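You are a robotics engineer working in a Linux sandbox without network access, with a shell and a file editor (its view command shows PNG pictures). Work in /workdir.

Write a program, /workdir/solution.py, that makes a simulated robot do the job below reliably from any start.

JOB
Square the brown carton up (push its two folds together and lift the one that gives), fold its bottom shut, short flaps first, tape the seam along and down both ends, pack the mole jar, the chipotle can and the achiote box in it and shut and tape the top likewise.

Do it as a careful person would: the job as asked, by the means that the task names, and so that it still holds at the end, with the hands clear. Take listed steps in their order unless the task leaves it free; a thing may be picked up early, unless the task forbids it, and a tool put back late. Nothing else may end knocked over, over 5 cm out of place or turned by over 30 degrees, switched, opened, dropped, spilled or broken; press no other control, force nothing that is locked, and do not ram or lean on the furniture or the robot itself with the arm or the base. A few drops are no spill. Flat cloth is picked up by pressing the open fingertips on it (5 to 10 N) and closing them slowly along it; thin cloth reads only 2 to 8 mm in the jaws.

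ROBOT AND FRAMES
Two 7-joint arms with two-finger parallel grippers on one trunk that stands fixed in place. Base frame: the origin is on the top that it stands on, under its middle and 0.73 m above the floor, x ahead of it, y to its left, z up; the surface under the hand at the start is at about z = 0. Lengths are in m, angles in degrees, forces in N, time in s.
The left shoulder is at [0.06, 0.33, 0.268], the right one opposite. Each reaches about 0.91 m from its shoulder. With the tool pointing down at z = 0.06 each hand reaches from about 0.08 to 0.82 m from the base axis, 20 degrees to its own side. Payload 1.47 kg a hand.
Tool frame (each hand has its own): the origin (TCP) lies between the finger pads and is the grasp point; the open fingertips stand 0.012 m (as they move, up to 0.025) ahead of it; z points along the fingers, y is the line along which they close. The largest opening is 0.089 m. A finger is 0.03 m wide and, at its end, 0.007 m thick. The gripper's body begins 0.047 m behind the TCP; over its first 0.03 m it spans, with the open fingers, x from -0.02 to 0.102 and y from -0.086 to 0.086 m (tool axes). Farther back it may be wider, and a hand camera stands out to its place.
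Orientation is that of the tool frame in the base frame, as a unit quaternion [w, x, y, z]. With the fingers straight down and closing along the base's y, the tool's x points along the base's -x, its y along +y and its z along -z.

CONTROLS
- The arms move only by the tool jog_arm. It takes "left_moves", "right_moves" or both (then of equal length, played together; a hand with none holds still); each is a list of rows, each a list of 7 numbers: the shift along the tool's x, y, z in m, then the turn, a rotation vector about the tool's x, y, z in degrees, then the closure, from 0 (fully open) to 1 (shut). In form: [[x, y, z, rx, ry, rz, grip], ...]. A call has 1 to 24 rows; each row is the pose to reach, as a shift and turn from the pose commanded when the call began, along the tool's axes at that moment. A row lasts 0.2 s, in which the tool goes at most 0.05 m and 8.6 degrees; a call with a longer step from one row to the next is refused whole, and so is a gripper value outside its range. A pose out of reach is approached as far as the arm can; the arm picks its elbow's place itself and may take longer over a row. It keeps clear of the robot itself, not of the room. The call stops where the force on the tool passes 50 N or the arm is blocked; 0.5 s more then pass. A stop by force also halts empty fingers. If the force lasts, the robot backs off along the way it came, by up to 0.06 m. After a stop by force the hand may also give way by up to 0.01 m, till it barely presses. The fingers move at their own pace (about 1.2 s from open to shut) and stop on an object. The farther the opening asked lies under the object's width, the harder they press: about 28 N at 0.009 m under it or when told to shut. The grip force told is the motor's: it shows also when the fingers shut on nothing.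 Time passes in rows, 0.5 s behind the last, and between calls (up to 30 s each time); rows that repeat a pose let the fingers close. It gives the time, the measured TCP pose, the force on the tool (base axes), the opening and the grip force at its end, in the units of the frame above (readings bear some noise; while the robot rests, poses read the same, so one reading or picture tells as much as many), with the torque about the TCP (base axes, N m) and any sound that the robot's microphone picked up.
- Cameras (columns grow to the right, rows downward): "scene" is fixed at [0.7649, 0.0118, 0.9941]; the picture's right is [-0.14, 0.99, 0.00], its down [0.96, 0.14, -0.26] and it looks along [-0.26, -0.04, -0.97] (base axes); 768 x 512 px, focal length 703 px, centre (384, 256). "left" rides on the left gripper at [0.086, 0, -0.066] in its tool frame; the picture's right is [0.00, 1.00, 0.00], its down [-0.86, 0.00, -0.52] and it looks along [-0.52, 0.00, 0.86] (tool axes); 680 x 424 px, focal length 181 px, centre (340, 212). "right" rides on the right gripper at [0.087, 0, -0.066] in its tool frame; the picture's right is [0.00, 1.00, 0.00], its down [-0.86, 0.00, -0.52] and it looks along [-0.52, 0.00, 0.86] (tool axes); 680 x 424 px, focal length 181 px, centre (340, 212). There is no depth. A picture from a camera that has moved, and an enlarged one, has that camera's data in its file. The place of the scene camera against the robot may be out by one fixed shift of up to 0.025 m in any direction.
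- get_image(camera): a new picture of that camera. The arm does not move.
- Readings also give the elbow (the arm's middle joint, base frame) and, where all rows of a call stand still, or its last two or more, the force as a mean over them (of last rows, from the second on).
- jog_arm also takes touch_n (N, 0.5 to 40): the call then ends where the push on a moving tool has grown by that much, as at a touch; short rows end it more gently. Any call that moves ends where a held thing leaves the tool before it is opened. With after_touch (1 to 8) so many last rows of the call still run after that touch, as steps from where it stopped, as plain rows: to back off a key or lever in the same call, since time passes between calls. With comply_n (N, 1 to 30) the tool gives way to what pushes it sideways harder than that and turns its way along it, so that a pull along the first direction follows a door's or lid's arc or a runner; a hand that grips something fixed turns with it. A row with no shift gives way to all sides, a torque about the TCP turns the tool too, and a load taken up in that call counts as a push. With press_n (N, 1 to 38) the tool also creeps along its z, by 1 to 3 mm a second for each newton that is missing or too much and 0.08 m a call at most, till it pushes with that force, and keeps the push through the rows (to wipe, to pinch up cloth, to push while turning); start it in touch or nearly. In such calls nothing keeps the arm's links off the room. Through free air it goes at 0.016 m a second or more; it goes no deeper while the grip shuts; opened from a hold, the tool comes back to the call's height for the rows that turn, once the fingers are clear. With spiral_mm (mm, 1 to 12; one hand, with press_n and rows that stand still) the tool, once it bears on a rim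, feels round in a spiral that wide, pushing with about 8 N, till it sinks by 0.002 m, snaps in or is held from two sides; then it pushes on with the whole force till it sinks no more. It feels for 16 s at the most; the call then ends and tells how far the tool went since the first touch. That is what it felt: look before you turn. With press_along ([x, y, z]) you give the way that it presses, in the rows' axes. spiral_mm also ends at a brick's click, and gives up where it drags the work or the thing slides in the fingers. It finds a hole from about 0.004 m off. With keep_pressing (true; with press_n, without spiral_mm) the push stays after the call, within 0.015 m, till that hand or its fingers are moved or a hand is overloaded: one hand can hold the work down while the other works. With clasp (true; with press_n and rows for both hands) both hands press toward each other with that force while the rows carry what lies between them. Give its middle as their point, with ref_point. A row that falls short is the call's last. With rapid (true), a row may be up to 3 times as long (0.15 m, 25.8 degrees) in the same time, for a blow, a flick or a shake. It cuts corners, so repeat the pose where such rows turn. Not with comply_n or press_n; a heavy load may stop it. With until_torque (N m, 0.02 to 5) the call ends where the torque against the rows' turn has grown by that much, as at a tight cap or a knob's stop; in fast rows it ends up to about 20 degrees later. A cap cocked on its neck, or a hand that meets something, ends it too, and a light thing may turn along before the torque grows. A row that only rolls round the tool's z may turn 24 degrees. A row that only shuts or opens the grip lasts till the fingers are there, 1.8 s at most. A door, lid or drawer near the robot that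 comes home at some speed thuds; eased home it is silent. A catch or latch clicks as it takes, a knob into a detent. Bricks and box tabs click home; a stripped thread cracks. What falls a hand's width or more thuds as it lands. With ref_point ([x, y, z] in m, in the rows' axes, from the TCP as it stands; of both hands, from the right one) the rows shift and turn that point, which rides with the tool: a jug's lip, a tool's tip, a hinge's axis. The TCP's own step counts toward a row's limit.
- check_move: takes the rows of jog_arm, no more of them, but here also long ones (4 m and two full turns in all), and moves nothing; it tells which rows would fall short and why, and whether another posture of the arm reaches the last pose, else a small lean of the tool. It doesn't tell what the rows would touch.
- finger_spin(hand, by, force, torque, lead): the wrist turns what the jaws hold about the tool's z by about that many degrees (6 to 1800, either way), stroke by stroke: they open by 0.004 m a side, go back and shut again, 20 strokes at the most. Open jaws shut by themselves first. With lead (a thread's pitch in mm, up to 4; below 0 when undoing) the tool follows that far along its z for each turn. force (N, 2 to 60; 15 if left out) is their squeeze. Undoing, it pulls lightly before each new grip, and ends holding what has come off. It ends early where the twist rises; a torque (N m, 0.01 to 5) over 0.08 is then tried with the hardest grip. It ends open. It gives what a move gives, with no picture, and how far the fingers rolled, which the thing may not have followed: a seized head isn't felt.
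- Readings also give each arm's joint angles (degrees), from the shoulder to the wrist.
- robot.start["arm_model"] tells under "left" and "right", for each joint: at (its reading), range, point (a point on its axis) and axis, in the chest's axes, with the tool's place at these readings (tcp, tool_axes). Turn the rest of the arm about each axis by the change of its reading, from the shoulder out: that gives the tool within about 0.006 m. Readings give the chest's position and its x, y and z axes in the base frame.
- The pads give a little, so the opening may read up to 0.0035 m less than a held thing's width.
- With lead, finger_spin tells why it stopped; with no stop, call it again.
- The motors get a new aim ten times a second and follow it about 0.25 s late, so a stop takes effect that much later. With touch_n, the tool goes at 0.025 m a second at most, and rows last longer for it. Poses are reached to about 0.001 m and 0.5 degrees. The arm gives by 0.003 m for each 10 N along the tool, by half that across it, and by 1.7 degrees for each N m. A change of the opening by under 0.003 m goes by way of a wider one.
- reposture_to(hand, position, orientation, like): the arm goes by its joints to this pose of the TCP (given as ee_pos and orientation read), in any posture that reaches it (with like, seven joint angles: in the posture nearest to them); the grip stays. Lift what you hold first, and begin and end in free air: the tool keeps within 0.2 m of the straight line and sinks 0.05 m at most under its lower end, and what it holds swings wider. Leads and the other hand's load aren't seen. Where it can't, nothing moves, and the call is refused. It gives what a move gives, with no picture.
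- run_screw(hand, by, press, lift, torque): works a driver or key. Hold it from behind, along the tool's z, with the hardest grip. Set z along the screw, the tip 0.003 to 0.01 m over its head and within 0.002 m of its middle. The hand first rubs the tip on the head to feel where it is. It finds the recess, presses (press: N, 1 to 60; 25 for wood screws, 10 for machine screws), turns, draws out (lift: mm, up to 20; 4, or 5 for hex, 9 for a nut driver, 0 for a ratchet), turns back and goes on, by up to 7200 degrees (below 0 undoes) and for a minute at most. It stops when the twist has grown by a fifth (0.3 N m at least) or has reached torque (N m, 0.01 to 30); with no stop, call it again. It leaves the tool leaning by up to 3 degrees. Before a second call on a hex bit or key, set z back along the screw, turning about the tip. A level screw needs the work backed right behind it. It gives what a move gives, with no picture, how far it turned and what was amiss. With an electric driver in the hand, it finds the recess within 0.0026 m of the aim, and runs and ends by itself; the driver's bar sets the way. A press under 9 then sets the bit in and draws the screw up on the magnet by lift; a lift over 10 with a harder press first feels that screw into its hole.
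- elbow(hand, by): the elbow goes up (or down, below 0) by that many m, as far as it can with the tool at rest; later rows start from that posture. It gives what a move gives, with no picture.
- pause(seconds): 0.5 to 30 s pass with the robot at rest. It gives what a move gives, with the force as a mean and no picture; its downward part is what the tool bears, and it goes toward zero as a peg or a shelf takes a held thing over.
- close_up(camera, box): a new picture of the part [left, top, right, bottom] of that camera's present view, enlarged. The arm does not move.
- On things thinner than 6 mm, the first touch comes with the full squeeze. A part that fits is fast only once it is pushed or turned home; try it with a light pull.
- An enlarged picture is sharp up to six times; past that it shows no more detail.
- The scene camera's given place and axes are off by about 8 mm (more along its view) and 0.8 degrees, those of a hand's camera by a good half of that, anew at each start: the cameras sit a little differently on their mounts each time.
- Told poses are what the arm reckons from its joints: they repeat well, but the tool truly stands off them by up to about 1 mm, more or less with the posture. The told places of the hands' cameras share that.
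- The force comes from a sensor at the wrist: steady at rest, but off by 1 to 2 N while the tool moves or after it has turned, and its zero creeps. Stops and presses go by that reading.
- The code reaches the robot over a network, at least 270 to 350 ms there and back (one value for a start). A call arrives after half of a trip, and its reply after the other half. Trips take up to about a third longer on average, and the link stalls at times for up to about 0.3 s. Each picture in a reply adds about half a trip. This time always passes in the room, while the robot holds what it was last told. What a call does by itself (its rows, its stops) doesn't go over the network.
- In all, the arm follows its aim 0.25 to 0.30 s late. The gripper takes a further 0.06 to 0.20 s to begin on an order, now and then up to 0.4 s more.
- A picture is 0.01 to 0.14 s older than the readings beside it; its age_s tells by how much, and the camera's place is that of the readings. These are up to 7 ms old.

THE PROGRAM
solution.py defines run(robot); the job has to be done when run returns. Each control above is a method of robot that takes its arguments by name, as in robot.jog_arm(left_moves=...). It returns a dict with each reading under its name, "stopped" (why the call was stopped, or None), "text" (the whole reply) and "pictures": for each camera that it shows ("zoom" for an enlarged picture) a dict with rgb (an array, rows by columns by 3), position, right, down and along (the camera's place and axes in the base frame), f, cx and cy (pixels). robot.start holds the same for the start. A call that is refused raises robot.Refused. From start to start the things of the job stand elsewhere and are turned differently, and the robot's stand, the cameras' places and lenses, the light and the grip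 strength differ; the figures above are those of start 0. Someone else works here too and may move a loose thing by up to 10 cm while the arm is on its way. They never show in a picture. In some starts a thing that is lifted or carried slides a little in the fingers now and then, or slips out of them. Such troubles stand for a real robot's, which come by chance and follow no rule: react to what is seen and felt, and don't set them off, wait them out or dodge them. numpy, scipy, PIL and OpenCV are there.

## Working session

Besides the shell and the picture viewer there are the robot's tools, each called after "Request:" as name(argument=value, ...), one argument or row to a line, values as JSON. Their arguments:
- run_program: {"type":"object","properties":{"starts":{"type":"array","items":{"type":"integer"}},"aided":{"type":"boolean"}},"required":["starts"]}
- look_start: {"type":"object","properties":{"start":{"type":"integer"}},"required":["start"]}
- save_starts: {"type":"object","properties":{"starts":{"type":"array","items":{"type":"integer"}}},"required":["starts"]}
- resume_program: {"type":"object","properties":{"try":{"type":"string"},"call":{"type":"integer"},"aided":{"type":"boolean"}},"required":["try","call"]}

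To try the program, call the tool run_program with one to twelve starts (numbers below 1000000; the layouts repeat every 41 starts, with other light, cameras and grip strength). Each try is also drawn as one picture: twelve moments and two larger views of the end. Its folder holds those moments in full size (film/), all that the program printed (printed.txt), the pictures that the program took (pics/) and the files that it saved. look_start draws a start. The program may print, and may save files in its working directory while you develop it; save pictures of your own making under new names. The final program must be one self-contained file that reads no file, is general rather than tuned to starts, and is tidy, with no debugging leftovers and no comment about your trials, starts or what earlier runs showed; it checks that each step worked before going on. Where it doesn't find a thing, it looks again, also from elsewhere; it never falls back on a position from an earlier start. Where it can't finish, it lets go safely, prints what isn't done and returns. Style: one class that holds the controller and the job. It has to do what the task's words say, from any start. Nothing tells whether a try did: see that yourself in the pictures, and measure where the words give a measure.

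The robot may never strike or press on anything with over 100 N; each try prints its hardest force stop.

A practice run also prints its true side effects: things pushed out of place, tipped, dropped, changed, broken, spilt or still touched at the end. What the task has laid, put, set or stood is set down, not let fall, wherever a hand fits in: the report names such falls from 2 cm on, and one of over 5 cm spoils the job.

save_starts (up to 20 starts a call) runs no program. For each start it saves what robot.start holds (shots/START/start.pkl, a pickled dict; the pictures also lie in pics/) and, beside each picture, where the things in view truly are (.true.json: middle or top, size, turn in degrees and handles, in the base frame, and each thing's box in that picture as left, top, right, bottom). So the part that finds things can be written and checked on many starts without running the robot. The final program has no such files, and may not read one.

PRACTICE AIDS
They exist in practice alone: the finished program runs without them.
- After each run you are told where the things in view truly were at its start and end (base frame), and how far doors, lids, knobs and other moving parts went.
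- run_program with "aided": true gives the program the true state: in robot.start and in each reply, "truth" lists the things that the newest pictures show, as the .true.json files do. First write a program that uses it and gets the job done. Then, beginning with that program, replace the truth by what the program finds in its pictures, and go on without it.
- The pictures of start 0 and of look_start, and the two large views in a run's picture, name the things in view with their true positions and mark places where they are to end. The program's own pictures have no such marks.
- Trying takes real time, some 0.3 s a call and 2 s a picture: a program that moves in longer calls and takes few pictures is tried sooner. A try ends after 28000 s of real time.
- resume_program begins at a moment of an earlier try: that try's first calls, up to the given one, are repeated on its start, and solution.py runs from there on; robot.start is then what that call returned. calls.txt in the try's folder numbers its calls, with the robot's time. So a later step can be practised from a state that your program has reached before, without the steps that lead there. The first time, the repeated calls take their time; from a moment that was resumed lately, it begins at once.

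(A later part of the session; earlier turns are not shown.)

```bash
cd /workdir && ls runs/049_start16/film runs/049_start16/pics | tr '\n' ' '; python3 - <<'E'
from PIL import Image
import glob
f=sorted(glob.glob('/workdir/runs/049_start16/pics/*scene.png'))[-1]
im=Image.open(f); im.crop((0,150,384,450)).resize((1024,800),Image.LANCZOS).save('/tmp/m.png')
E
```

```text
runs/049_start16/film: 00_1026s.png 01_1026s.png 02_1030s.png 03_1030s.png 04_1052s.png 05_1052s.png 06_1072s.png 07_1072s.png 08_1076s.png 09_1076s.png 10_1076s.png 11_1076s.png  runs/049_start16/pics: 598_scene.json 598_scene.png 609_scene.json 609_scene.png 617_scene.json 617_scene.png 620_scene.json 620_scene.png 
```

View /tmp/m.png

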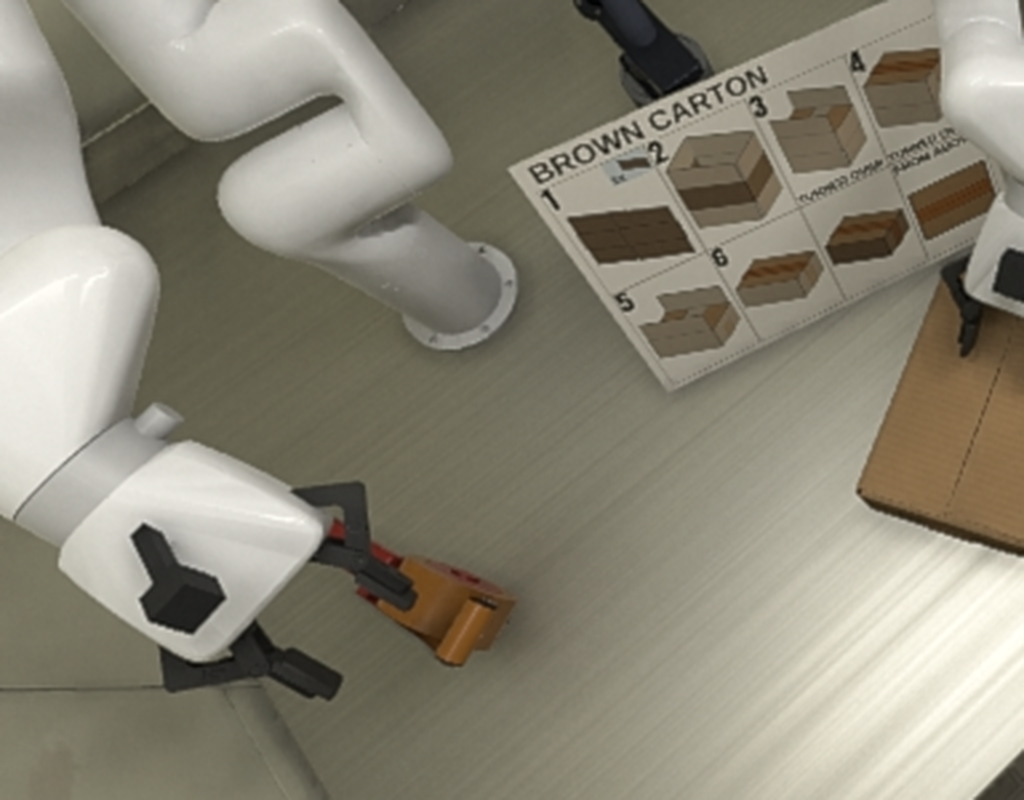

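```bash
cd /workdir && cat dev/refind.py | head -30; python3 - <<'E'
import sys,glob,pickle; sys.path.insert(0,'dev')
import dry, numpy as np
ns=dry.load(); globals().update(ns)
for run in sorted(glob.glob('runs/04[1367]_*')):
    for f in sorted(glob.glob(run+'/look_*.pkl'),key=lambda f:int(f.split('_')[-1][:-4])):
        cams,pose,form,balls,names,T,pics=pickle.load(open(f,'rb'))
        if names==['scene','right'] and 'red tape gun' in T:
            g=T['red tape gun']; p=vec(*g['handles'][0][:2],g['yaw']); o=run[5:]
            for c in names:
                v=View(pics[c],cams[c],*balls)
                for r in (.045,.025):
                    t=v.sample(placed(drum(r,.053,.053,HUB)[0],p))
                    if np.isfinite(t).any(): o+=' %s'%np.nanmedian(t,0).round(2)
            print(o); break
E
```

```text
import sys; sys.path.insert(0,'/workdir/dev')
from relook import *
import time
ns,d=dry.make(27)
run=sys.argv[1]
for n in [int(a) for a in sys.argv[3:]] or sorted(int(f.split('_')[-1][:-4]) for f in glob.glob(f'/workdir/runs/{run}/look*')):
    views,d.pose,d.form,T,pics=getlook(ns,run,n); name=sys.argv[2]; t=time.process_time()
    d.report=lambda name,pose,q: print(n,d.form,pose,round(q,2),T.get('inside',{}).get('top'),T.get('inside',{}).get('yaw'),'cpu %.1f'%(time.process_time()-t))
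    was=d.pose[name]; d.spy_near(views,name,.12,was)
overlay(ns,views,pics,ns['SHAPES'][d.form if name=='carton' else name],[d.pose[name],was],ns['SHAPES'][d.form if name=='carton' else name][0][1],w=500)
041_start3 [ 0.2   0.45 -0.24] [ 0.79 -0.16 -0.86] [ 0.19  0.44 -0.21] [ 0.8  -0.16 -0.84]
041_start4 [ 0.18  0.41 -0.32] [ 0.76 -0.16 -0.88] [ 0.19  0.4  -0.35] [ 0.75 -0.15 -0.91]
041_start5 [ 0.2   0.43 -0.25] [ 0.79 -0.17 -0.85] [ 0.2   0.4  -0.22] [ 0.79 -0.19 -0.8 ]
041_start9 [ 0.19  0.39 -0.25] [ 0.76 -0.17 -0.83] [ 0.19  0.42 -0.28] [ 0.78 -0.16 -0.9 ]
043_start0 [ 0.19  0.4  -0.22] [ 0.76 -0.17 -0.81] [ 0.2   0.39 -0.38] [ 0.77 -0.17 -0.97]
043_start10 [ 0.19  0.4  -0.24] [ 0.19  0.42 -0.33] [ 0.76 -0.15 -0.9 ]
043_start11 [ 0.18  0.35 -0.31] [ 0.43 -0.2  -1.31] [ 0.2   0.4  -0.28] [ 0.78 -0.15 -0.88]
043_start6 [ 0.2   0.44 -0.28] [ 0.79 -0.16 -0.9 ] [ 0.21  0.47 -0.32] [ 0.8  -0.16 -0.92]
043_start7 [ 0.2   0.42 -0.23] [ 0.78 -0.17 -0.81] [ 0.2   0.4  -0.27] [ 0.79 -0.17 -0.85]
043_start8 [ 0.18  0.35 -0.26] [ 0.72 -0.14 -0.79] [ 0.19  0.42 -0.31] [ 0.8  -0.18 -0.93]
046_start13 [ 0.19  0.4  -0.3 ] [ 0.74 -0.16 -0.87] [ 0.19  0.45 -0.33] [ 0.76 -0.13 -0.91]
046_start14 [ 0.18  0.43 -0.26] [ 0.77 -0.15 -0.84] [ 0.19  0.43 -0.25] [ 0.76 -0.15 -0.86]
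046_start15 [ 0.18  0.36 -0.33] [ 0.57 -0.21 -0.78] [ 0.19  0.38 -0.38] [ 0.73 -0.16 -0.94]
046_start16 [ 0.16  0.28 -0.27] [ 0.73 -0.17 -0.84] [ 0.2   0.44 -0.32] [ 0.79 -0.14 -0.93]
046_start18 [ 0.2   0.4  -0.22] [ 0.77 -0.19 -0.82] [ 0.21  0.41 -0.21] [ 0.77 -0.17 -0.77]
047_start12 [ 0.2   0.41 -0.26] [ 0.78 -0.17 -0.85] [ 0.2   0.42 -0.25] [ 0.8  -0.18 -0.88]
047_start16 [ 0.16  0.29 -0.28] [ 0.73 -0.16 -0.84] [ 0.2   0.45 -0.29] [ 0.79 -0.15 -0.89]
047_start30 [ 0.19  0.43 -0.37] [ 0.77 -0.14 -0.93] [ 0.18  0.39 -0.25] [ 0.78 -0.17 -0.81]
```

```bash
cd /workdir && python3 - <<'E'
import sys; sys.path.insert(0,'dev')
from ed import *
sub('b_sight',
'''SLEEVE = np.array(''','''def as_it_lies(prism, lie):
    """A part of the tape gun when the gun lies in one of the ways that it may have fallen."""
    roll, pitch, height = LIES[lie]
    return (prism - 0.029 * UP) @ (rot(Y, -pitch) @ rot(X, roll)).T + height * UP


# The gun's roll and pitch, and the height of its handle.
LIES = {"tape gun": (0, 0, 0.029), "upside down": (180, 4.5, 0.02), "on its roll": (-90, 20.6, 0.032), "on its roller": (90, 6.7, 0.018)}
HANDLE, ROLL = slab(0.128, 0.022, 0.013, 0.045, (0.002, 0, 0)), drum(0.053, 0.005, 0.053, HUB)
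SLEEVE = np.array(''',
'''    "tape gun": [(drum(0.037, 0.053, 0.055, HUB), "red", 1), (slab(0.128, 0.022, 0.013, 0.045, (0.002, 0, 0)), "red", 1)],
''','''    "tape gun": [(drum(0.037, 0.053, 0.055, HUB), "red", 1), (HANDLE, "red", 1)],
    **{lie: [(as_it_lies(HANDLE, lie), "red", 1), (as_it_lies(part, lie), colour, 0.6)] for lie, part, colour in (
        ("upside down", ROLL[:, 1:6] - 0.004 * Y, "tape or red"), ("on its roll", ROLL, "tape"), ("on its roller", ROLL, "tape"))},
''',
'''    "dark": lambda''','''    "tape": lambda r, y, l: np.minimum.reduce([(r + y - 0.25) / 0.15, (0.5 - r) / 0.1, (r - 0.02) / 0.06]),
    "tape or red": lambda r, y, l: np.minimum((r + y - 0.25) / 0.15, (r - 0.02) / 0.06),
    "dark": lambda''')
sub('c_motion','''        self.gun_tilt = 0.0 ''','''        self.lie = "tape gun"  # how the gun lies on the table
        self.gun_tilt = 0.0 ''',
'''name: the pose of a thing that was taken, and that of the hand which took it''','''name: the pose that a thing was first taken from, and the hand's pose to set it there''')
sub('d_find',
'''            return [slab(0.14, 0.03, 0, 0.048), slab(0.106, 0.12, 0, 0.058, HUB - 0.007 * Y), slab(0.08, 0.07, 0, 0.056, (0.21, -0.012, 0))]
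''','''            parts = slab(0.14, 0.03, 0, 0.048), slab(0.106, 0.12, 0, 0.058, HUB - 0.007 * Y), slab(0.08, 0.07, 0, 0.056, (0.21, -0.012, 0))
            return [as_it_lies(part, self.lie) for part in parts]
''',
'''        shape = SHAPES[self.form if name == "carton" else name]
        pose = search(views, shape, *ranges)
        mark = quality(views, shape, pose)
        self.report(name, pose, mark)  # DEV
        if mark < LEAST_QUALITY.get(name, 0.15):
            return False
''','''        found = []
        for form in {"carton": [self.form], "tape gun": LIES}.get(name, [name]):
            pose = search(views, SHAPES[form], *ranges)
            found.append((quality(views, SHAPES[form], pose), form, pose))
            self.report(name, pose, found[-1][0])  # DEV
            if found[-1][0] > 0.65:
                break
        mark, form, pose = max(found)
        if mark < LEAST_QUALITY.get(name, 0.15):
            return False
        if name == "tape gun":
            self.lie = form
''',
'''    def best_place(self, headings, *needs):
        """A pose for the carton in which the hands have room for each (way, options) that is needed."""
        now, places = self.pose["carton"], []
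        rim = slab(*self.size()[:2], 0.005, 0)[0]
        rim = np.concatenate([np.linspace(a, b, 9) for a, b in zip(rim, np.roll(rim, 1, 0))])
''','''    def rim(self, pose):
        """Points round the carton's foot."""
        corners = slab(*self.size()[:2], 0.006, 0)[0]
        return placed(np.concatenate([np.linspace(a, b, 16) for a, b in zip(corners, np.roll(corners, 1, 0))]), pose)

    def crowding(self, pose):
        """By how much the carton would stand too near to other things or too far out."""
        return max(pose[0] - self.table_end, 0) + sum(
            max(room - gap_to_blocks(self.rim(pose), 0, self.things.get(name, [])), 0)
            for name, room in (("tape gun", 0.09), ("tray", 0.04), *((name, 0.1) for name in GOODS)))

    def best_place(self, headings, *needs):
        """A pose for the carton in which the hands have room for each (way, options) that is needed."""
        now, places = self.pose["carton"], []
''',
'''            crowded = sum(max(room - gap_to_blocks(placed(rim, pose), 0, self.things.get(name, [])), 0)
                          for name, room in (("tape gun", 0.09), ("tray", 0.04), *((name, 0.1) for name in GOODS)))
''','',
'''3 * crowded + 3 * max(pose[0] - self.table_end, 0), pose))''','''3 * self.crowding(pose), pose))''')
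sub('e_job',
'''        self.home.setdefault(name, (self.pose[name], low[hand]))
''','''        home = self.home.get(name, [self.pose[name]])[0]
        self.home[name] = home, way(home, option)[0]
''',
'''        rim = slab(LONG + SHORT, 2 * TUBE, 0.008, 0)[0]
        rim = np.concatenate([np.linspace(a, b, 20) for a, b in zip(rim, np.roll(rim, 1, 0))])

''','',
'''gap_to_blocks(placed(rim, pose), 0, self.blocks(("carton", "table")))''','''gap_to_blocks(self.rim(pose), 0, self.blocks(("carton", "table")))''',
'''        self.shift(stay, 0.1 * UP - 0.08 * axes_of(wall)[1])
        self.shift(stay, 0.14 * UP - 0.04 * axes_of(wall)[1])
''','''        out, inward = -axes_of(wall)[1], min(self.near_side() - self.aim[stay][0][0], 0) * X
        if not self.go(stay, poke(self.aim[stay][0] + 0.08 * UP + 0.06 * out + 0.7 * inward, out, 16),
                       poke(self.aim[stay][0] + 0.22 * UP + 0.11 * out + inward, out, 8)):
            raise Trouble("a hand does not get out of the way")
''',
'''        self.gun_tilt = self.take("right", "tape gun", self.gun_grasp, (0, -6, -12))
''','''        if self.failures:
            self.right_the_gun()
        self.gun_tilt = self.take("right", "tape gun", self.gun_grasp, GUN_TILTS)
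''',
'''    @staticmethod
    def gun_grasp(pose, tilt):
        return [(placed(vec(GUN_GRIP, 0, 0.037), pose), frame(-UP, -axes_of(pose)[1]) @ rot(Y, -tilt), 0.35)]
''','''    def gun_grasp(self, pose, tilt):
        place = placed(as_it_lies(vec(GUN_GRIP, 0, 0.029), self.lie), pose) + 0.008 * UP
        return [(place, frame(-UP, -axes_of(pose)[1]) @ rot(Y, -tilt), 0.35)]

    @staticmethod
    def somersault(pose, _=None):
        """The way of a hand that takes the gun by its handle's end, swings it through below and lays it on its other side."""
        track = ((-0.03, 0, 0.027, 0, 0), (0.02, 0, 0.32, 0, 0), (0.05, -0.008, 0.33, 60, 12), (0.05, -0.008, 0.29, 60, 12),
                 *((0.29 * cos(a) - 0.03 - a / 2500, 0.06 * cos(a) - 0.03, 0.29 * sin(a) + 0.037 * cos(a), 8 + 0.85 * a, 12)
                   for a in (60, 45, 30, 15, 0)))
        return [(placed(vec(*place), pose), rot(UP, turn) @ frame(-UP, -axes_of(pose)[1]) @ rot(Y, lean), 0.35) for *place, lean, turn in track]

    def fetch_gun(self):
        """Moves the fallen gun to where there is room to work with it."""
        spots = [vec(x, self.home["tape gun"][0][1] + y, 180) for x in (0.58, 0.63, 0.68) for y in (0, -0.04, 0.04)]
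        spot = self.choose(lambda pose: [{"right": w} for w in self.somersault(pose)], spots, ("tape gun", "table"))[0]
        self.gun_tilt = self.take("right", "tape gun", self.gun_grasp, (*GUN_TILTS, -24, 10))
        self.shift("right", 0.06 * UP, step=0.012)
        self.set_down("right", spot, self.gun_grasp(spot, self.gun_tilt)[0])

    def right_the_gun(self):
        """Looks how the gun lies and, if it has fallen on an edge or upside down, turns it the right way up."""
        def push(pose, _):
            side = vec(0, np.sign(LIES[self.lie][0]), 0)
            return [{"right": poke(placed(vec(0.129, 0, z) + y * side, pose), X, 0)} for y, z in ((-0.07, 0.17), (-0.06, 0.085), (0.03, 0.085))]

        for _ in range(4):
            self.stand_back()
            self.find("tape gun")
            if self.lie == "tape gun":
                return
            if self.lie == "upside down":
                self.fetch_gun()
                self.take("right", "tape gun", self.somersault)
                self.go("right", *(moved(w, 0, 1.0) for w in self.somersault(self.pose["tape gun"])), step=0.015, turn=5)
                self.release("right", vec(*placed(0.22 * X, self.pose["tape gun"])[:2], 12), 0.35)
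            else:
                steps = self.approach("tape gun", push, cameras=("scene", "right"))[0]
                self.come_down(steps[1])
                self.move(steps[2:], step=0.005, touch_n=6)
                self.shift("right", 0.08 * UP)
        raise Trouble("the tape gun does not lie the right way up")
''')
cut('e_job','''    def put_back(self, hand):''','''    # ------------------------------------------------------------ squaring''','''    def release(self, hand, pose, grip):
        """Lets go of a thing that now has this pose, and lifts the hand off it."""
        name = self.held.pop(hand)
        self.grip(hand, grip)
        self.shift(hand, 0.1 * UP)
        self.note(name, pose)

    def set_down(self, hand, pose, low):
        """Sets what a hand holds down in a pose, for which the hand's own is low."""
        self.reach([{hand: moved(low, rise * UP, 1.0)} for rise in (0.1, 0)])
        self.go(hand, moved(low, 0.06 * UP, 1.0), step=0.02)
        self.go(hand, moved(low, 0, 1.0), step=0.005, touch_n=8)
        self.release(hand, pose, low[2])

    def put_back(self, hand):
        """Sets what a hand holds down where it was first taken from."""
        name = self.held[hand]
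        self.set_down(hand, *self.home[name])
        del self.home[name]

''')
cut('e_job','''        for _ in range(6):
            now = self.pose["carton"][2]''','''        raise Trouble("the carton does not turn")''','''
        def course(skew, end, pose):
            track = [(self.off_leaflet(pose + (end - pose) * share, 0.012) if share else pose, rise)
                     for share, rise in ((0, 0), *((s, 0.005) for s in np.linspace(0, 1, 9)), (1, 0))]
            return [(vec(*p[:2], height + rise), p[2] + skew, 0) for p, rise in track], self.size()[int(abs(wrap(skew, 180)) > 45)] / 2, lean

        for _ in range(6):
            now = self.pose["carton"]
            lead = np.clip(goal[2] - now[2], -16, 16) / 2
            skew = 90 + wrap(now[2] - 90 + lead, 90) - lead - now[2]  # from the seam to the line between the hands
            last, end, best = abs(goal[2] + skew - 90) < 50, self.off_leaflet(goal), -np.inf
            for x, aside in product((goal[0], 0.5), (0, 0.04, -0.04)) if not last else ():
                stop = self.off_leaflet(vec(x, goal[1] + aside, 90 + 45 * np.sign(lead) - skew))
                needs = self.clasp_needs(partial(course, skew, stop))
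                mark = min(self.choose(partial(way, now), styles, best=best)[1] for way, styles in needs)
                if mark > best and (not aside or gap_to_blocks(self.rim(stop), 0, self.blocks(("carton", "table", "leaflet"))) > 0.025):
                    best, end = mark, stop
                if best > 0.3:
                    break
            self.carry(partial(course, skew, end), self.form, end)
            if last:
                return
''')
sub('d_find','''    def stand_back(self):''','''    def near_side(self):
        """How near to the robot a hand can stay, clear of the leaflet."""
        return max(0.5, self.pose["leaflet"][0] + 0.15) if "leaflet" in self.pose else 0.55

    def stand_back(self):''',
'''        x = max(0.5, self.pose["leaflet"][0] + 0.15) if "leaflet" in self.pose else 0.55
''','','''(vec(x, -0.08 + apart''','''(vec(self.near_side(), -0.08 + apart''')
sub('b_sight','''ROLLER, ROLLER_RADIUS =''','''GUN_TILTS = (0, -6, -12)  # how the gun may sit in the fingers, best first: with a tilt the hand reaches farther
ROLLER, ROLLER_RADIUS =''')
sub('dev/harness.py',"""            if s.upright and s.form == 'tall': s.form = 'open'
""","""            s.__dict__.setdefault('lie', 'tape gun')
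""")
E
cat > dev/exp_flip.py <<'E'
def gun(s):
    for cam in ('scene','right','left'):
        for t in s.robot.get_image(camera=cam).get('truth',[]):
            if 'gun' in t['name']: return t
def tell(s,tag):
    g=gun(s); p,R=s.measured('right')
    if not g: return say(tag,'unseen')
    say(tag,s.robot.n,'tilt',g['tilt'],'yaw',g['yaw'],'h',g['handles'][0]); print(tag,g['tilt'],g['yaw'],g['handles'][0])
    return g
def run(robot):
    s=Dev(robot,('047_start16',17)); s.step=17; s.holding_down=True; s.robot.n=540
    s.aim['right']=(*s.measured('right'),1.0); s.home['tape gun']=(s.pose['tape gun'],None); s.failures=1
    rng=np.random.default_rng(SEED)
    for k in range(8):
        for s.failures in (1,2,3):
            if s.attempt('take',s.take_gun): break
            s.attempt('back off',s.back_off)
        else: return tell(s,'lost')
        wall=-END-ROLLER_RADIUS; w=[(wall-.03,.04),(wall-.011,-.03),(wall,.026),(.05,.08),(wall-.08,.06)][rng.integers(5)]
        s.go('right',s.roller_at(wall-.03,w[1]),s.roller_at(min(w[0],-.1),w[1]))
        s.attempt('drop',lambda:s.grip('right',.35),lambda:s.grip('right',1.0)); g=tell(s,'drop %.2f %.2f:'%w)
        if g and g['centre'][2]<0: break
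E
(echo SEED=1; cat dev/exp_flip.py) > exp.py; python3 build.py exp.py; python3 dev/dry.py 30,27
```

```text
30: cpu 91 spot [ 0.615 -0.06 ]
   [4] reach 0.4 left carton gap 0.025 ball 17 slack 15 haste 6 [ 32 21 1 103 -8 38 160]; reach 0.4 right carton gap 0.025 ball 17 slack 35 haste 7 [10 30 6 65 16 79 68]
   [7] reach 0.18 left room gap 0.050 ball 1 slack 7 haste 22 [-163 -57 161 37 41 83 45]
   [9] place 0.39 [ 0.59 -0.094 -75 ]
   [14] place 0.34 [ 0.689 -0.004 -65 ]
   [17] no glide right
   [18] reach 0.35 left leaflet gap 0.067 ball 14 slack 12 haste 22 [ -9 70 45 42 -10 61 48]; reach 0.33 left leaflet gap 0.022 ball 14 slack 19 haste 25 [ 84 46 -56 116 21 16 156]; reach 0.06 right leaflet gap 0.008 ball 14 slack 7 haste 23 [ 85 41 -54 119 7 15 168]
   [19] no glide right
27: cpu 20 spot [0.538 0 ]
   [6] no glide right
   [8] no glide right
   [13] no glide left
   [17] no glide right
   [19] no glide right
```

Request:
resume_program(
  try="047_start16",
  call=540,
  aided=true,
)

```text
start 16: the program ran to its end; ended at 1085 s after 35 calls; force stops 0; side effects: pantry box back top is still touched; pantry box front top is still touched; picture: runs/050_start16/film.png
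truly, at the start (base frame, m): mole jar middle [0.7, 0.314, 0.038], turned -69.0 degrees; brown carton inside top [0.633, -0.122, 0.089], turned 83.0 degrees; chipotle can middle [0.607, 0.297, 0.027], turned -87.0 degrees; achiote box middle [0.513, 0.279, 0.019], turned -75.0 degrees; kitchen scale tare button middle [0.282, 0.631, 0.189], slid to -0.0 (shut 0.0, open 0.002); dial middle [0.46, 0.56, 0.218], turned to 0.0 degrees (shut 0.0, open 355.0); kitchen timer middle [0.46, 0.56, 0.187], turned 80.0 degrees; kitchen scale middle [0.2, 0.57, 0.179], turned 94.0 degrees; white plate middle [0.435, 0.8, 0.18], turned 90.0 degrees; carton leaflet middle [0.265, 0.002, 0.133], turned 76.0 degrees; brown carton left top flap middle [0.495, -0.141, 0.009], turned to 0.0 degrees (shut 90.0, open 0.0); brown carton front top flap middle [0.496, -0.106, 0.002], turned to 0.0 degrees (shut 90.0, open 0.0); brown carton left wall middle [0.585, -0.152, 0.009], turned to 2.0 degrees (shut 90.0, open 0.0); brown carton back top flap middle [0.516, 0.063, 0.012], turned to 0.0 degrees (shut 90.0, open 0.0); brown carton right top flap middle [0.524, 0.098, 0.005], turned to -0.0 degrees (shut 90.0, open 0.0); brown carton back wall middle [0.609, 0.052, 0.012], turned to 178.0 degrees (shut 90.0, open 0.0)
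truly, at the end (base frame, m): brown carton middle [0.638, 0.051, 0.052], turned -62.0 degrees; brown carton left top flap middle [0.527, 0.077, 0.098], turned to 90.8 degrees (shut 90.0, open 0.0); brown carton front top flap middle [0.6, 0.03, 0.103], turned to 90.3 degrees (shut 90.0, open 0.0); brown carton back top flap middle [0.526, -0.016, 0.103], turned to 90.3 degrees (shut 90.0, open 0.0); brown carton left wall middle [0.505, 0.114, 0.052], turned to 88.1 degrees (shut 90.0, open 0.0); brown carton back wall middle [0.488, -0.036, 0.052], turned to 91.9 degrees (shut 90.0, open 0.0); brown carton right top flap middle [0.599, -0.063, 0.098], turned to 91.0 degrees (shut 90.0, open 0.0); brown carton right wall middle [0.621, -0.1, 0.052], turned to 88.1 degrees (shut 90.0, open 0.0); carton leaflet middle [0.265, 0.002, 0.133], turned 76.0 degrees; aluminum tray middle [0.607, 0.297, 0.007], turned -79.0 degrees; red tape gun middle [0.714, -0.414, 0.027], turned 171.0 degrees
truly, parts that move: kitchen scale tare button slides from 0 (shut) to 2 (open) mm: -0 at the start, -0 to -0 on the way, -0 at the end; dial turns from 0 (shut) to 355 (open) degrees: 0 at the start, 0 to 0 on the way, 0 at the end; brown carton left top flap turns from 90 (shut) to 0 (open) degrees: 0 at the start, 0 to 90.9 on the way, 90.8 at the end; brown carton front top flap turns from 90 (shut) to 0 (open) degrees: 0 at the start, 0 to 90.3 on the way, 90.3 at the end; brown carton left wall turns from 90 (shut) to 0 (open) degrees: 2 at the start, 2 to 88.1 on the way, 88.1 at the end; brown carton back top flap turns from 90 (shut) to 0 (open) degrees: 0 at the start, 0 to 90.3 on the way, 90.3 at the end; brown carton right top flap turns from 90 (shut) to 0 (open) degrees: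 -0 at the start, -0 to 91 on the way, 91 at the end; brown carton back wall turns from 90 (shut) to 0 (open) degrees: 178 at the start, 91.9 to 178 on the way, 91.9 at the end
[17] call 553: the fingers do not get round the tape gun (right_the_gun>fetch_gun>take)
[17] call 564: the tape gun is not to be seen as it should be (right_the_gun>find)
[17] call 574: the tape gun is not to be seen as it should be (right_the_gun>find)
lost 575 tilt 175 yaw 171.0 h [0.803, -0.446, 0.019]
```

```bash
cd /workdir && cat runs/050_start16/out.txt | cut -c1-150; cat dev/relook.py | head -40; ls runs/050_start16/look*
```

```text
swing right [ -5.  -3.  -6.  97.  -0.  86. -11.] [-16.2  -3.9   4.7  97.9   0.2  85.6 -11.7] None
 see gun 0.818 -0.456 -15 q0.00 err 11 -45 -5.7
 see gun 0.808 -0.454 169 q0.55 err 1 -43 -1.9
 see gun 0.840 -0.446 20 q0.00 err 32 -35 29.2
 see gun 1.627 -1.208 121 q0.00 err 819 -797 -49.8
 see gun 0.807 -0.449 349 q0.00 err -1 -39 -1.5
 see gun 0.801 -0.449 171 q0.55 err -6 -38 0.2
 see gun 0.797 -0.453 -11 q-0.06 err -11 -42 -2.0
 see gun 0.797 -0.452 -9 q0.04 err -10 -41 -0.5
Trying to take: the fingers do not get round the tape gun.
TROUBLE 553 right_the_gun>fetch_gun>take
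 see gun 0.817 -0.470 325 q0.00 err 9 -58 -25.8
 see gun 0.813 -0.454 173 q0.00 err 6 -43 1.6
 see gun 0.980 -0.646 37 q0.00 err 172 -234 45.9
 see gun 1.113 -0.689 91 q0.00 err 305 -278 -79.7
 see gun 0.817 -0.474 320 q0.00 err 10 -63 -31.2
 see gun 0.813 -0.454 173 q0.00 err 6 -43 1.6
 see gun 0.964 -0.633 36 q0.00 err 156 -222 44.5
 see gun 1.147 -0.708 95 q0.00 err 339 -297 -76.4
Trying to take: the tape gun is not to be seen as it should be.
TROUBLE 564 right_the_gun>find
 see gun 0.818 -0.462 338 q0.00 err 10 -50 -13.2
 see gun 0.807 -0.454 172 q0.00 err -0 -43 0.8
 see gun 0.822 -0.485 128 q0.00 err 15 -73 -43.2
 see gun 1.097 -0.744 26 q0.00 err 289 -333 35.3
 see gun 0.815 -0.465 338 q0.00 err 8 -54 -13.3
 see gun 0.807 -0.454 172 q0.00 err -1 -43 0.9
 see gun 0.902 -0.573 298 q0.00 err 94 -162 -52.8
 see gun 1.124 -0.777 28 q0.00 err 316 -366 36.8
Trying to take: the tape gun is not to be seen as it should be.
TROUBLE 574 right_the_gun>find
lost 175 171.0 [0.803, -0.446, 0.019]
"""relook.py RUN N [form]: redo the vision of a saved look"""
import sys,glob,json; sys.path.insert(0,'/workdir/dev')
from why import *
from lib import loadpic
def getlook(ns,run,n):
    cams,pose,form,balls,names,T=pickle.load(open(f'/workdir/runs/{run}/look_{n}.pkl','rb'))[:6]
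    pics=pickle.load(open(f'/workdir/runs/{run}/look_{n}.pkl','rb'))[6]
    return [ns['View'](pics[c],cams[c],*balls) for c in names],pose,form,T,pics
def overlay(ns,views,pics,shape,poses,colour='brown',w=640):
    import cv2
    out=[]
    for v,p in zip(views,pics.values()):
        im=np.array(p['rgb'])[...,::-1].copy(); m=np.uint8(127+127*v.colour(colour))[...,None].repeat(3,2)
        for pose,col in zip(poses,((0,255,0),(0,0,255))):
            for prisms,_,_ in shape:
                for pr in prisms.reshape(-1,*prisms.shape[-3:]):
                    px=v.project(ns['placed'](pr,pose).reshape(-1,3))[0].clip(-5000,5000)
                    for x in (im,m): cv2.polylines(x,[cv2.convexHull(np.int32(px))],True,col,1)
        out.append(np.hstack([cv2.resize(x,(w,int(w*x.shape[0]/x.shape[1])),interpolation=cv2.INTER_AREA) for x in (im,m)]))
    cv2.imwrite('/tmp/m.png',np.vstack(out))
runs/050_start16/look_546.pkl
runs/050_start16/look_550.pkl
runs/050_start16/look_559.pkl
runs/050_start16/look_564.pkl
runs/050_start16/look_569.pkl
runs/050_start16/look_574.pkl
```

```bash
cd /workdir && python3 - <<'E'
import sys; sys.path.insert(0,'dev')
from ed import *
sub('d_find','''        height = (0.24 if self.form == "flat" else 0.33) + rise
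''','''        height, ahead = (0.24, 0) if self.form == "flat" and not self.failures else (0.33 + rise, 0.5)
''','''height), frame(-UP, X), 0.0)''','''height), frame(ahead * X - UP, X), 0.0)''')
sub('e_job','''as_it_lies(vec(GUN_GRIP, 0, 0.029), self.lie)''','''as_it_lies(vec(GUN_GRIP - 0.02 * (self.lie == "upside down"), 0, 0.029), self.lie)''')
E
(echo SEED=1; cat dev/exp_flip.py) > exp.py; python3 build.py exp.py
```

```text
(no output)
```

Request:
resume_program(
  try="047_start16",
  call=540,
  aided=true,
)

```text
start 16: the program ran to its end; ended at 1110 s after 49 calls; force stops 0; side effects: pantry box back top is still touched; pantry box front top is still touched; picture: runs/051_start16/film.png
truly, at the start (base frame, m): mole jar middle [0.7, 0.314, 0.038], turned -69.0 degrees; brown carton inside top [0.633, -0.122, 0.089], turned 83.0 degrees; chipotle can middle [0.607, 0.297, 0.027], turned -87.0 degrees; achiote box middle [0.513, 0.279, 0.019], turned -75.0 degrees; kitchen scale tare button middle [0.282, 0.631, 0.189], slid to -0.0 (shut 0.0, open 0.002); dial middle [0.46, 0.56, 0.218], turned to 0.0 degrees (shut 0.0, open 355.0); kitchen timer middle [0.46, 0.56, 0.187], turned 80.0 degrees; kitchen scale middle [0.2, 0.57, 0.179], turned 94.0 degrees; white plate middle [0.435, 0.8, 0.18], turned 90.0 degrees; carton leaflet middle [0.265, 0.002, 0.133], turned 76.0 degrees; brown carton left top flap middle [0.495, -0.141, 0.009], turned to 0.0 degrees (shut 90.0, open 0.0); brown carton front top flap middle [0.496, -0.106, 0.002], turned to 0.0 degrees (shut 90.0, open 0.0); brown carton left wall middle [0.585, -0.152, 0.009], turned to 2.0 degrees (shut 90.0, open 0.0); brown carton back top flap middle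 [0.516, 0.063, 0.012], turned to 0.0 degrees (shut 90.0, open 0.0); brown carton right top flap middle [0.524, 0.098, 0.005], turned to -0.0 degrees (shut 90.0, open 0.0); brown carton back wall middle [0.609, 0.052, 0.012], turned to 178.0 degrees (shut 90.0, open 0.0)
truly, at the end (base frame, m): brown carton middle [0.638, 0.051, 0.052], turned -62.0 degrees; brown carton left top flap middle [0.527, 0.077, 0.099], turned to 90.8 degrees (shut 90.0, open 0.0); brown carton front top flap middle [0.601, 0.03, 0.106], turned to 85.7 degrees (shut 90.0, open 0.0); brown carton back top flap middle [0.526, -0.016, 0.106], turned to 86.4 degrees (shut 90.0, open 0.0); brown carton left wall middle [0.505, 0.114, 0.052], turned to 88.1 degrees (shut 90.0, open 0.0); brown carton back wall middle [0.488, -0.036, 0.052], turned to 91.9 degrees (shut 90.0, open 0.0); brown carton right top flap middle [0.6, -0.063, 0.098], turned to 91.0 degrees (shut 90.0, open 0.0); brown carton right wall middle [0.621, -0.1, 0.052], turned to 88.1 degrees (shut 90.0, open 0.0); carton leaflet middle [0.265, 0.002, 0.133], turned 76.0 degrees; aluminum tray middle [0.607, 0.297, 0.007], turned -79.0 degrees; red tape gun middle [0.589, -0.347, 0.027], turned -180.0 degrees
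truly, parts that move: kitchen scale tare button slides from 0 (shut) to 2 (open) mm: -0 at the start, -0 to -0 on the way, -0 at the end; dial turns from 0 (shut) to 355 (open) degrees: 0 at the start, 0 to 0 on the way, 0 at the end; brown carton left top flap turns from 90 (shut) to 0 (open) degrees: 0 at the start, 0 to 90.9 on the way, 90.8 at the end; brown carton front top flap turns from 90 (shut) to 0 (open) degrees: 0 at the start, 0 to 86.3 on the way, 85.7 at the end; brown carton left wall turns from 90 (shut) to 0 (open) degrees: 2 at the start, 2 to 88.1 on the way, 88.1 at the end; brown carton back top flap turns from 90 (shut) to 0 (open) degrees: 0 at the start, 0 to 87 on the way, 86.4 at the end; brown carton right top flap turns from 90 (shut) to 0 (open) degrees: -0 at the start, -0 to 91 on the way, 91 at the end; brown carton back wall turns from 90 (shut) to 0 (open) degrees: 178 at the start, 91.9 to 178 on the way, 91.9 at the end
[17] call 568: the tape gun is not to be seen as it should be (right_the_gun>take>approach>find)
[17] call 578: the tape gun is not to be seen as it should be (right_the_gun>find)
[17] call 588: the tape gun is not to be seen as it should be (right_the_gun>find)
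lost 589 tilt 176 yaw -180.0 h [0.682, -0.364, 0.021]
```

```bash
cd /workdir && cat runs/051_start16/out.txt | cut -c1-150 | head -30; cat > dev/gunview.py <<'E'
import sys; sys.path.insert(0,'/workdir/dev')
from relook import *
ns,d=dry.make(27); run,n,lie=sys.argv[1:4]
views,d.pose,d.form,T,pics=getlook(ns,run,int(n)); g=T['red tape gun']; p=ns['vec'](*g['handles'][0][:2],g['yaw']); S=ns['SHAPES'][lie]
d.hide(views,'carton')
print(p,ns['quality'](views,S,p),[[round(ns['likeness']([v],[s],p[None])[0]*1e3,2) for s in S] for v in views])
d.report=lambda name,pose,q: print(pose,round(q,2))
d.spy_near(views,'tape gun',.12,d.pose['tape gun'])
overlay(ns,views,pics,S,[p],S[1][1],w=500)
E
python3 dev/gunview.py 051_start16 $(ls runs/051_start16/look* | sed -n 3p | grep -o "[0-9]*.pkl" | cut -d. -f1) "upside down"
```

```text
 see gun 0.877 -0.460 352 q0.00 err 70 -49 0.6
 see gun 0.805 -0.449 171 q0.44 err -2 -38 -0.2
 see gun 0.832 -0.450 359 q-0.45 err 24 -39 8.0
 see gun 0.842 -0.451 359 q-0.44 err 34 -40 7.7
 see gun 0.667 -0.518 17 q-0.44 err -140 -107 26.0
 see gun 0.801 -0.448 171 q0.58 err -6 -38 0.3
 see gun 0.741 -0.466 210 q-0.41 err -66 -56 39.1
 see gun 0.739 -0.469 210 q-0.43 err -68 -59 39.1
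 see gun 0.235 -0.609 20 q0.00 err -446 -279 19.6
 see gun 0.221 -0.616 214 q0.00 err -460 -286 34.1
 see gun 0.232 -0.602 31 q0.00 err -449 -272 30.7
 see gun 0.233 -0.609 35 q0.00 err -448 -279 35.0
 see gun 0.213 -0.171 150 q0.00 err -468 159 -30.2
 see gun 0.238 -0.186 175 q0.00 err -443 144 -4.6
 see gun 0.237 -0.170 153 q0.00 err -444 160 -27.0
 see gun 0.235 -0.170 157 q0.00 err -446 160 -23.0
Trying to take: the tape gun is not to be seen as it should be.
TROUBLE 568 right_the_gun>take>approach>find
 see gun 0.676 -0.366 -0 q-0.42 err -5 -36 -0.3
 see gun 0.680 -0.370 181 q0.03 err -1 -40 1.3
 see gun 0.686 -0.365 164 q-0.42 err 5 -35 -16.3
 see gun 0.683 -0.367 165 q-0.45 err 2 -37 -14.6
 see gun 0.144 -0.166 4 q0.00 err -537 164 4.4
 see gun 0.244 -0.188 176 q0.00 err -437 142 -4.0
 see gun 0.237 -0.178 162 q0.00 err -444 152 -18.4
 see gun 0.237 -0.172 160 q0.00 err -444 158 -20.0
Trying to take: the tape gun is not to be seen as it should be.
TROUBLE 578 right_the_gun>find
 see gun 0.365 -0.482 211 q-1.00 err -316 -152 31.3
 see gun 0.318 -0.527 60 q0.00 err -363 -197 60.3
[   0.682   -0.364 -180.   ] 0.24795490369944478 [[np.float64(-0.18), np.float64(-0.32)], [np.float64(1.56), np.float64(0.12)]]
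[ 0.235 -0.609 19.575] 0.0
[  0.221  -0.616 214.145] 0.0
[ 0.232 -0.602 30.658] 0.0
[ 0.233 -0.609 34.969] 0.0
```

View /tmp/m.png

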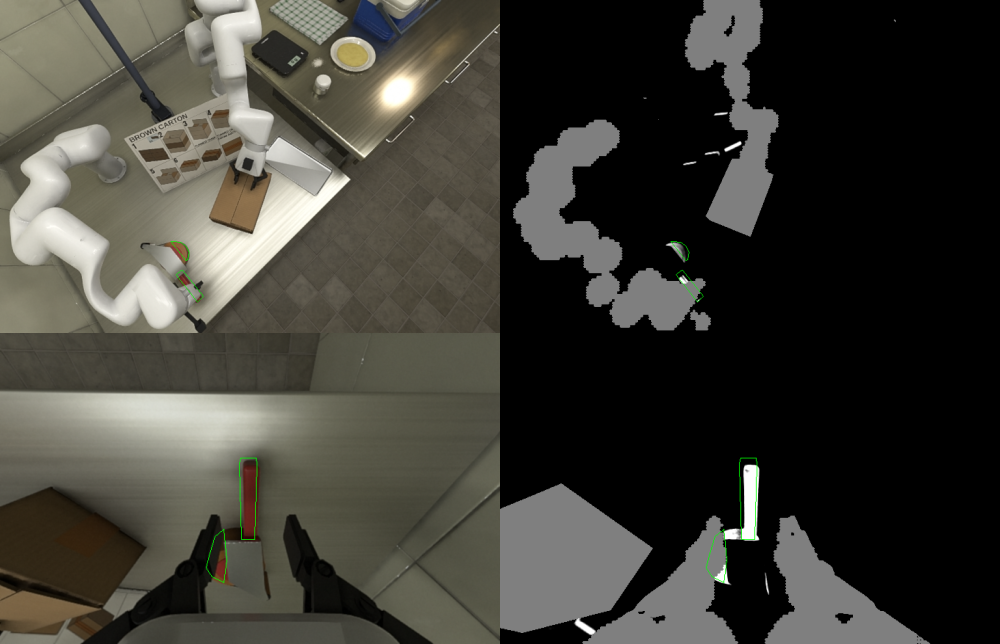

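```bash
cd /workdir && python3 - <<'E'
import sys; sys.path.insert(0,'dev')
from ed import *
sub('b_sight',
'''    **{lie: [(as_it_lies(HANDLE, lie), "red", 1), (as_it_lies(part, lie), colour, 0.6)] for lie, part, colour in (
        ("upside down", ROLL[:, 1:6] - 0.004 * Y, "tape or red"), ("on its roll", ROLL, "tape"), ("on its roller", ROLL, "tape"))},
''','''    **{lie: [(as_it_lies(HANDLE, lie), "some red", 1), (as_it_lies(part, lie), colour, 0.6)] for lie, part, colour in (
        ("upside down", ROLL[:, 1:6] - 0.01 * Y, "tape or red"), ("on its roll", ROLL, "tape"), ("on its roller", ROLL, "tape"))},
''',
'''(r - 0.02) / 0.06),
    "dark"''','''(r - 0.02) / 0.06).clip(-0.3),
    "dark"''',
'''    "tape": lambda''','''    "some red": lambda r, y, l: COLOURS["red"](r, y, l).clip(-0.15),
    "tape": lambda''')
sub('d_find','''            if found[-1][0] > 0.65:
                break
        mark, form, pose = max(found)
        if mark < LEAST_QUALITY.get(name, 0.15):
''','''            if found[0][0] > least:
                break
        mark, form, pose = max(found)
        if mark < least:
''','''        found = []
''','''        found, least = [], LEAST_QUALITY.get(name, 0.15)
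''','''[(drum(0.037, 0.053, 0.055), "red", 1)]''','''[(drum(0.037, 0.053, 0.055), "some red", 1)]''')
sub('dev/harness.py',"""t = V(*(g['centre'] + rot(UP, g['yaw']) @ V(-.092, -.017, 0))[:2], g['yaw'])""","""t = V(*g['handles'][0][:2], g['yaw'])""")
E
for n in $(ls runs/051_start16/look* | grep -o "[0-9]*.pkl" | cut -d. -f1 | sed -n '3p;5p;7p'); do python3 dev/gunview.py 051_start16 $n "upside down"; done; (echo SEED=1; cat dev/exp_flip.py) > exp.py; python3 build.py exp.py
```

```text
[   0.682   -0.364 -180.   ] 0.4807451862435365 [[np.float64(0.21), np.float64(-0.03)], [np.float64(2.03), np.float64(0.19)]]
[  0.679  -0.382 200.089] 0.0
[  0.677  -0.367 179.362] 0.56
[  0.679  -0.385 214.131] 0.19
[  0.646  -0.349 141.956] -0.13
[   0.682   -0.364 -180.   ] 0.2707248512279273 [[np.float64(0.73), np.float64(-0.07)], [np.float64(0.0), np.float64(0.0)], [np.float64(1.65), np.float64(-0.29)]]
[ 0.676 -0.366 -0.28 ] -0.42
[  0.68   -0.368 179.617] 0.3
[  0.686  -0.365 162.422] -0.23
[  0.682  -0.366 163.189] -0.25
[   0.682   -0.364 -180.   ] 0.30026382295018483 [[np.float64(0.74), np.float64(0.06)], [np.float64(0.0), np.float64(0.0)], [np.float64(1.56), np.float64(-0.33)]]
[ 0.675 -0.366 -0.333] -0.43
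[  0.68   -0.368 179.847] 0.33
[  0.686  -0.364 166.395] -0.26
[  0.682  -0.365 166.731] -0.26
```

Request:
resume_program(
  try="047_start16",
  call=540,
  aided=true,
)

```text
start 16: the program ran to its end; ended at 1347 s after 163 calls; force stops 0; side effects: pantry box back top is still touched; pantry box front top is still touched; picture: runs/052_start16/film.png
truly, at the start (base frame, m): mole jar middle [0.7, 0.314, 0.038], turned -69.0 degrees; brown carton inside top [0.633, -0.122, 0.089], turned 83.0 degrees; chipotle can middle [0.607, 0.297, 0.027], turned -87.0 degrees; achiote box middle [0.513, 0.279, 0.019], turned -75.0 degrees; kitchen scale tare button middle [0.282, 0.631, 0.189], slid to -0.0 (shut 0.0, open 0.002); dial middle [0.46, 0.56, 0.218], turned to 0.0 degrees (shut 0.0, open 355.0); kitchen timer middle [0.46, 0.56, 0.187], turned 80.0 degrees; kitchen scale middle [0.2, 0.57, 0.179], turned 94.0 degrees; white plate middle [0.435, 0.8, 0.18], turned 90.0 degrees; carton leaflet middle [0.265, 0.002, 0.133], turned 76.0 degrees; brown carton left top flap middle [0.495, -0.141, 0.009], turned to 0.0 degrees (shut 90.0, open 0.0); brown carton front top flap middle [0.496, -0.106, 0.002], turned to 0.0 degrees (shut 90.0, open 0.0); brown carton left wall middle [0.585, -0.152, 0.009], turned to 2.0 degrees (shut 90.0, open 0.0); brown carton back top flap middle [0.516, 0.063, 0.012], turned to 0.0 degrees (shut 90.0, open 0.0); brown carton right top flap middle [0.524, 0.098, 0.005], turned to -0.0 degrees (shut 90.0, open 0.0); brown carton back wall middle [0.609, 0.052, 0.012], turned to 178.0 degrees (shut 90.0, open 0.0)
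truly, at the end (base frame, m): brown carton middle [0.638, 0.052, 0.052], turned -62.0 degrees; brown carton left top flap middle [0.527, 0.079, 0.099], turned to 90.6 degrees (shut 90.0, open 0.0); brown carton front top flap middle [0.6, 0.032, 0.103], turned to 90.3 degrees (shut 90.0, open 0.0); brown carton back top flap middle [0.526, -0.014, 0.103], turned to 90.3 degrees (shut 90.0, open 0.0); brown carton left wall middle [0.505, 0.116, 0.052], turned to 88.1 degrees (shut 90.0, open 0.0); red tape gun middle [0.635, -0.42, 0.049], turned 86.0 degrees; brown carton back wall middle [0.488, -0.034, 0.052], turned to 91.9 degrees (shut 90.0, open 0.0); brown carton right top flap middle [0.599, -0.061, 0.099], turned to 90.8 degrees (shut 90.0, open 0.0); brown carton right wall middle [0.62, -0.099, 0.052], turned to 88.1 degrees (shut 90.0, open 0.0); carton leaflet middle [0.265, 0.002, 0.133], turned 76.0 degrees; aluminum tray middle [0.607, 0.297, 0.007], turned -79.0 degrees
truly, parts that move: kitchen scale tare button slides from 0 (shut) to 2 (open) mm: -0 at the start, -0 to -0 on the way, -0 at the end; dial turns from 0 (shut) to 355 (open) degrees: 0 at the start, 0 to 0 on the way, 0 at the end; brown carton left top flap turns from 90 (shut) to 0 (open) degrees: 0 at the start, 0 to 90.9 on the way, 90.6 at the end; brown carton front top flap turns from 90 (shut) to 0 (open) degrees: 0 at the start, 0 to 90.3 on the way, 90.3 at the end; brown carton left wall turns from 90 (shut) to 0 (open) degrees: 2 at the start, 2 to 88.2 on the way, 88.1 at the end; brown carton back top flap turns from 90 (shut) to 0 (open) degrees: 0 at the start, 0 to 90.3 on the way, 90.3 at the end; brown carton right top flap turns from 90 (shut) to 0 (open) degrees: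 -0 at the start, -0 to 91 on the way, 90.8 at the end; brown carton back wall turns from 90 (shut) to 0 (open) degrees: 178 at the start, 91.8 to 178 on the way, 91.9 at the end
drop -0.14 0.03: 598 tilt 93 yaw 68.0 h [0.645, -0.16, 0.244]
[17] call 604: the tape gun is not to be seen as it should be (right_the_gun>find)
[17] call 607: the tape gun has slipped from the fingers (shift>go>move>settle>move>check_held)
[17] call 620: the fingers do not get round the tape gun (right_the_gun>fetch_gun>take)
[17] call 661: the tape gun has slipped from the fingers (grip>go>move>check_held)
drop -0.14 0.03: 662 tilt 90 yaw 86.0 h [0.629, -0.513, 0.032]
[17] call 675: the fingers do not get round the tape gun (right_the_gun>fetch_gun>take)
[17] call 688: the fingers do not get round the tape gun (right_the_gun>fetch_gun>take)
[17] call 701: the fingers do not get round the tape gun (right_the_gun>fetch_gun>take)
lost 703 tilt 90 yaw 86.0 h [0.629, -0.513, 0.032]
```

```bash
cd /workdir && cat runs/052_start16/out.txt | grep -v "q-\|q0.0\|^swing\|^Trying" | cut -c1-100;  python3 dev/gunview.py 052_start16 $(ls runs/052_start16/look* | grep -o "[0-9]*.pkl" | cut -d. -f1 | tail -2 | head -1) "on its roll"
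```

```text
 see gun 0.803 -0.448 169 q0.59 err 0 -3 -2.2
 see gun 0.802 -0.448 170 q0.66 err -1 -3 -0.6
 see gun 0.793 -0.460 199 q0.12 err -10 -15 28.0
 see gun 0.672 -0.367 179 q0.56 err -10 -3 -0.8
 see gun 0.679 -0.385 214 q0.19 err -3 -21 33.6
astray right [-0.002 -0.    -0.01 ] [-57.6  -3.   48.8 157.6  15.1  17.7 -33.6] 
astray right [ 0.003 -0.001  0.01 ] [-49.5 -24.   39.3 153.5  27.9  41.5 -43.1] 
 see gun 0.446 -0.390 12 q0.38 err 2 -2 0.6
 see gun 0.444 -0.387 11 q0.76 err -0 1 -0.1
no glide right
handle 0.7
drop -0.14 0.03: 93 68.0 [0.645, -0.16, 0.244]
TROUBLE 604 right_the_gun>find
halt in row 5 (right hand): the held thing left the tool; the commanded pose is now the measured 
TROUBLE 607 shift>go>move>settle>move>check_held
 see gun 0.564 -0.405 72 q0.59 err 3 6 10.7
 see gun 0.565 -0.411 60 q0.56 err 4 -0 -0.7
 see gun 0.567 -0.408 60 q0.50 err 6 3 -0.7
 see gun 0.555 -0.407 78 q0.70 err -6 4 17.3
 see gun 0.561 -0.409 61 q0.55 err -0 2 0.1
 see gun 0.562 -0.404 61 q0.58 err 1 7 -0.4
TROUBLE 620 right_the_gun>fetch_gun>take
 see gun 0.565 -0.403 72 q0.58 err 4 8 11.3
 see gun 0.565 -0.410 60 q0.58 err 4 1 -0.5
 see gun 0.568 -0.406 61 q0.53 err 7 5 -0.5
 see gun 0.564 -0.399 76 q0.55 err 3 12 14.9
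 see gun 0.564 -0.413 61 q0.59 err 3 -2 0.1
 see gun 0.567 -0.406 60 q0.54 err 6 5 -0.6
 see gun 0.632 -0.460 32 q0.68 err 3 -4 0.3
 see gun 0.628 -0.456 31 q0.70 err -1 -0 -1.1
no glide right
handle 0.8
TROUBLE 661 grip>go>move>check_held
drop -0.14 0.03: 90 86.0 [0.629, -0.513, 0.032]
 see gun 0.629 -0.508 94 q0.54 err -0 5 7.8
 see gun 0.631 -0.512 85 q0.49 err 2 1 -0.9
 see gun 0.631 -0.508 85 q0.47 err 2 5 -1.0
 see gun 0.623 -0.514 104 q0.68 err -6 -1 18.4
 see gun 0.627 -0.510 87 q0.54 err -2 3 0.6
 see gun 0.627 -0.508 86 q0.52 err -2 5 -0.3
TROUBLE 675 right_the_gun>fetch_gun>take
 see gun 0.629 -0.508 92 q0.51 err 0 5 5.5
 see gun 0.631 -0.514 84 q0.47 err 2 -1 -1.7
 see gun 0.632 -0.508 85 q0.42 err 3 5 -1.3
 see gun 0.623 -0.513 102 q0.70 err -6 -0 16.2
 see gun 0.628 -0.509 87 q0.54 err -1 4 0.5
 see gun 0.627 -0.508 86 q0.51 err -2 5 -0.2
TROUBLE 688 right_the_gun>fetch_gun>take
 see gun 0.628 -0.510 92 q0.55 err -1 3 6.2
 see gun 0.631 -0.513 84 q0.50 err 2 -0 -1.5
 see gun 0.632 -0.508 85 q0.46 err 3 5 -0.6
 see gun 0.628 -0.522 262 q0.16 err -1 -9 -3.7
 see gun 0.623 -0.513 103 q0.70 err -6 -0 16.6
 see gun 0.627 -0.510 86 q0.53 err -2 3 0.3
 see gun 0.626 -0.509 86 q0.50 err -3 4 -0.4
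TROUBLE 701 right_the_gun>fetch_gun>take
lost 90 86.0 [0.629, -0.513, 0.032]
[ 0.629 -0.513 86.   ] 0.48352333501572664 [[np.float64(1.49), np.float64(0.19)], [np.float64(0.0), np.float64(0.19)], [np.float64(2.83), np.float64(1.1)]]
[  0.63   -0.52  263.104] -0.07
[ 0.628 -0.51  92.195] 0.55
[ 0.631 -0.513 84.463] 0.5
[ 0.632 -0.508 85.399] 0.46
```

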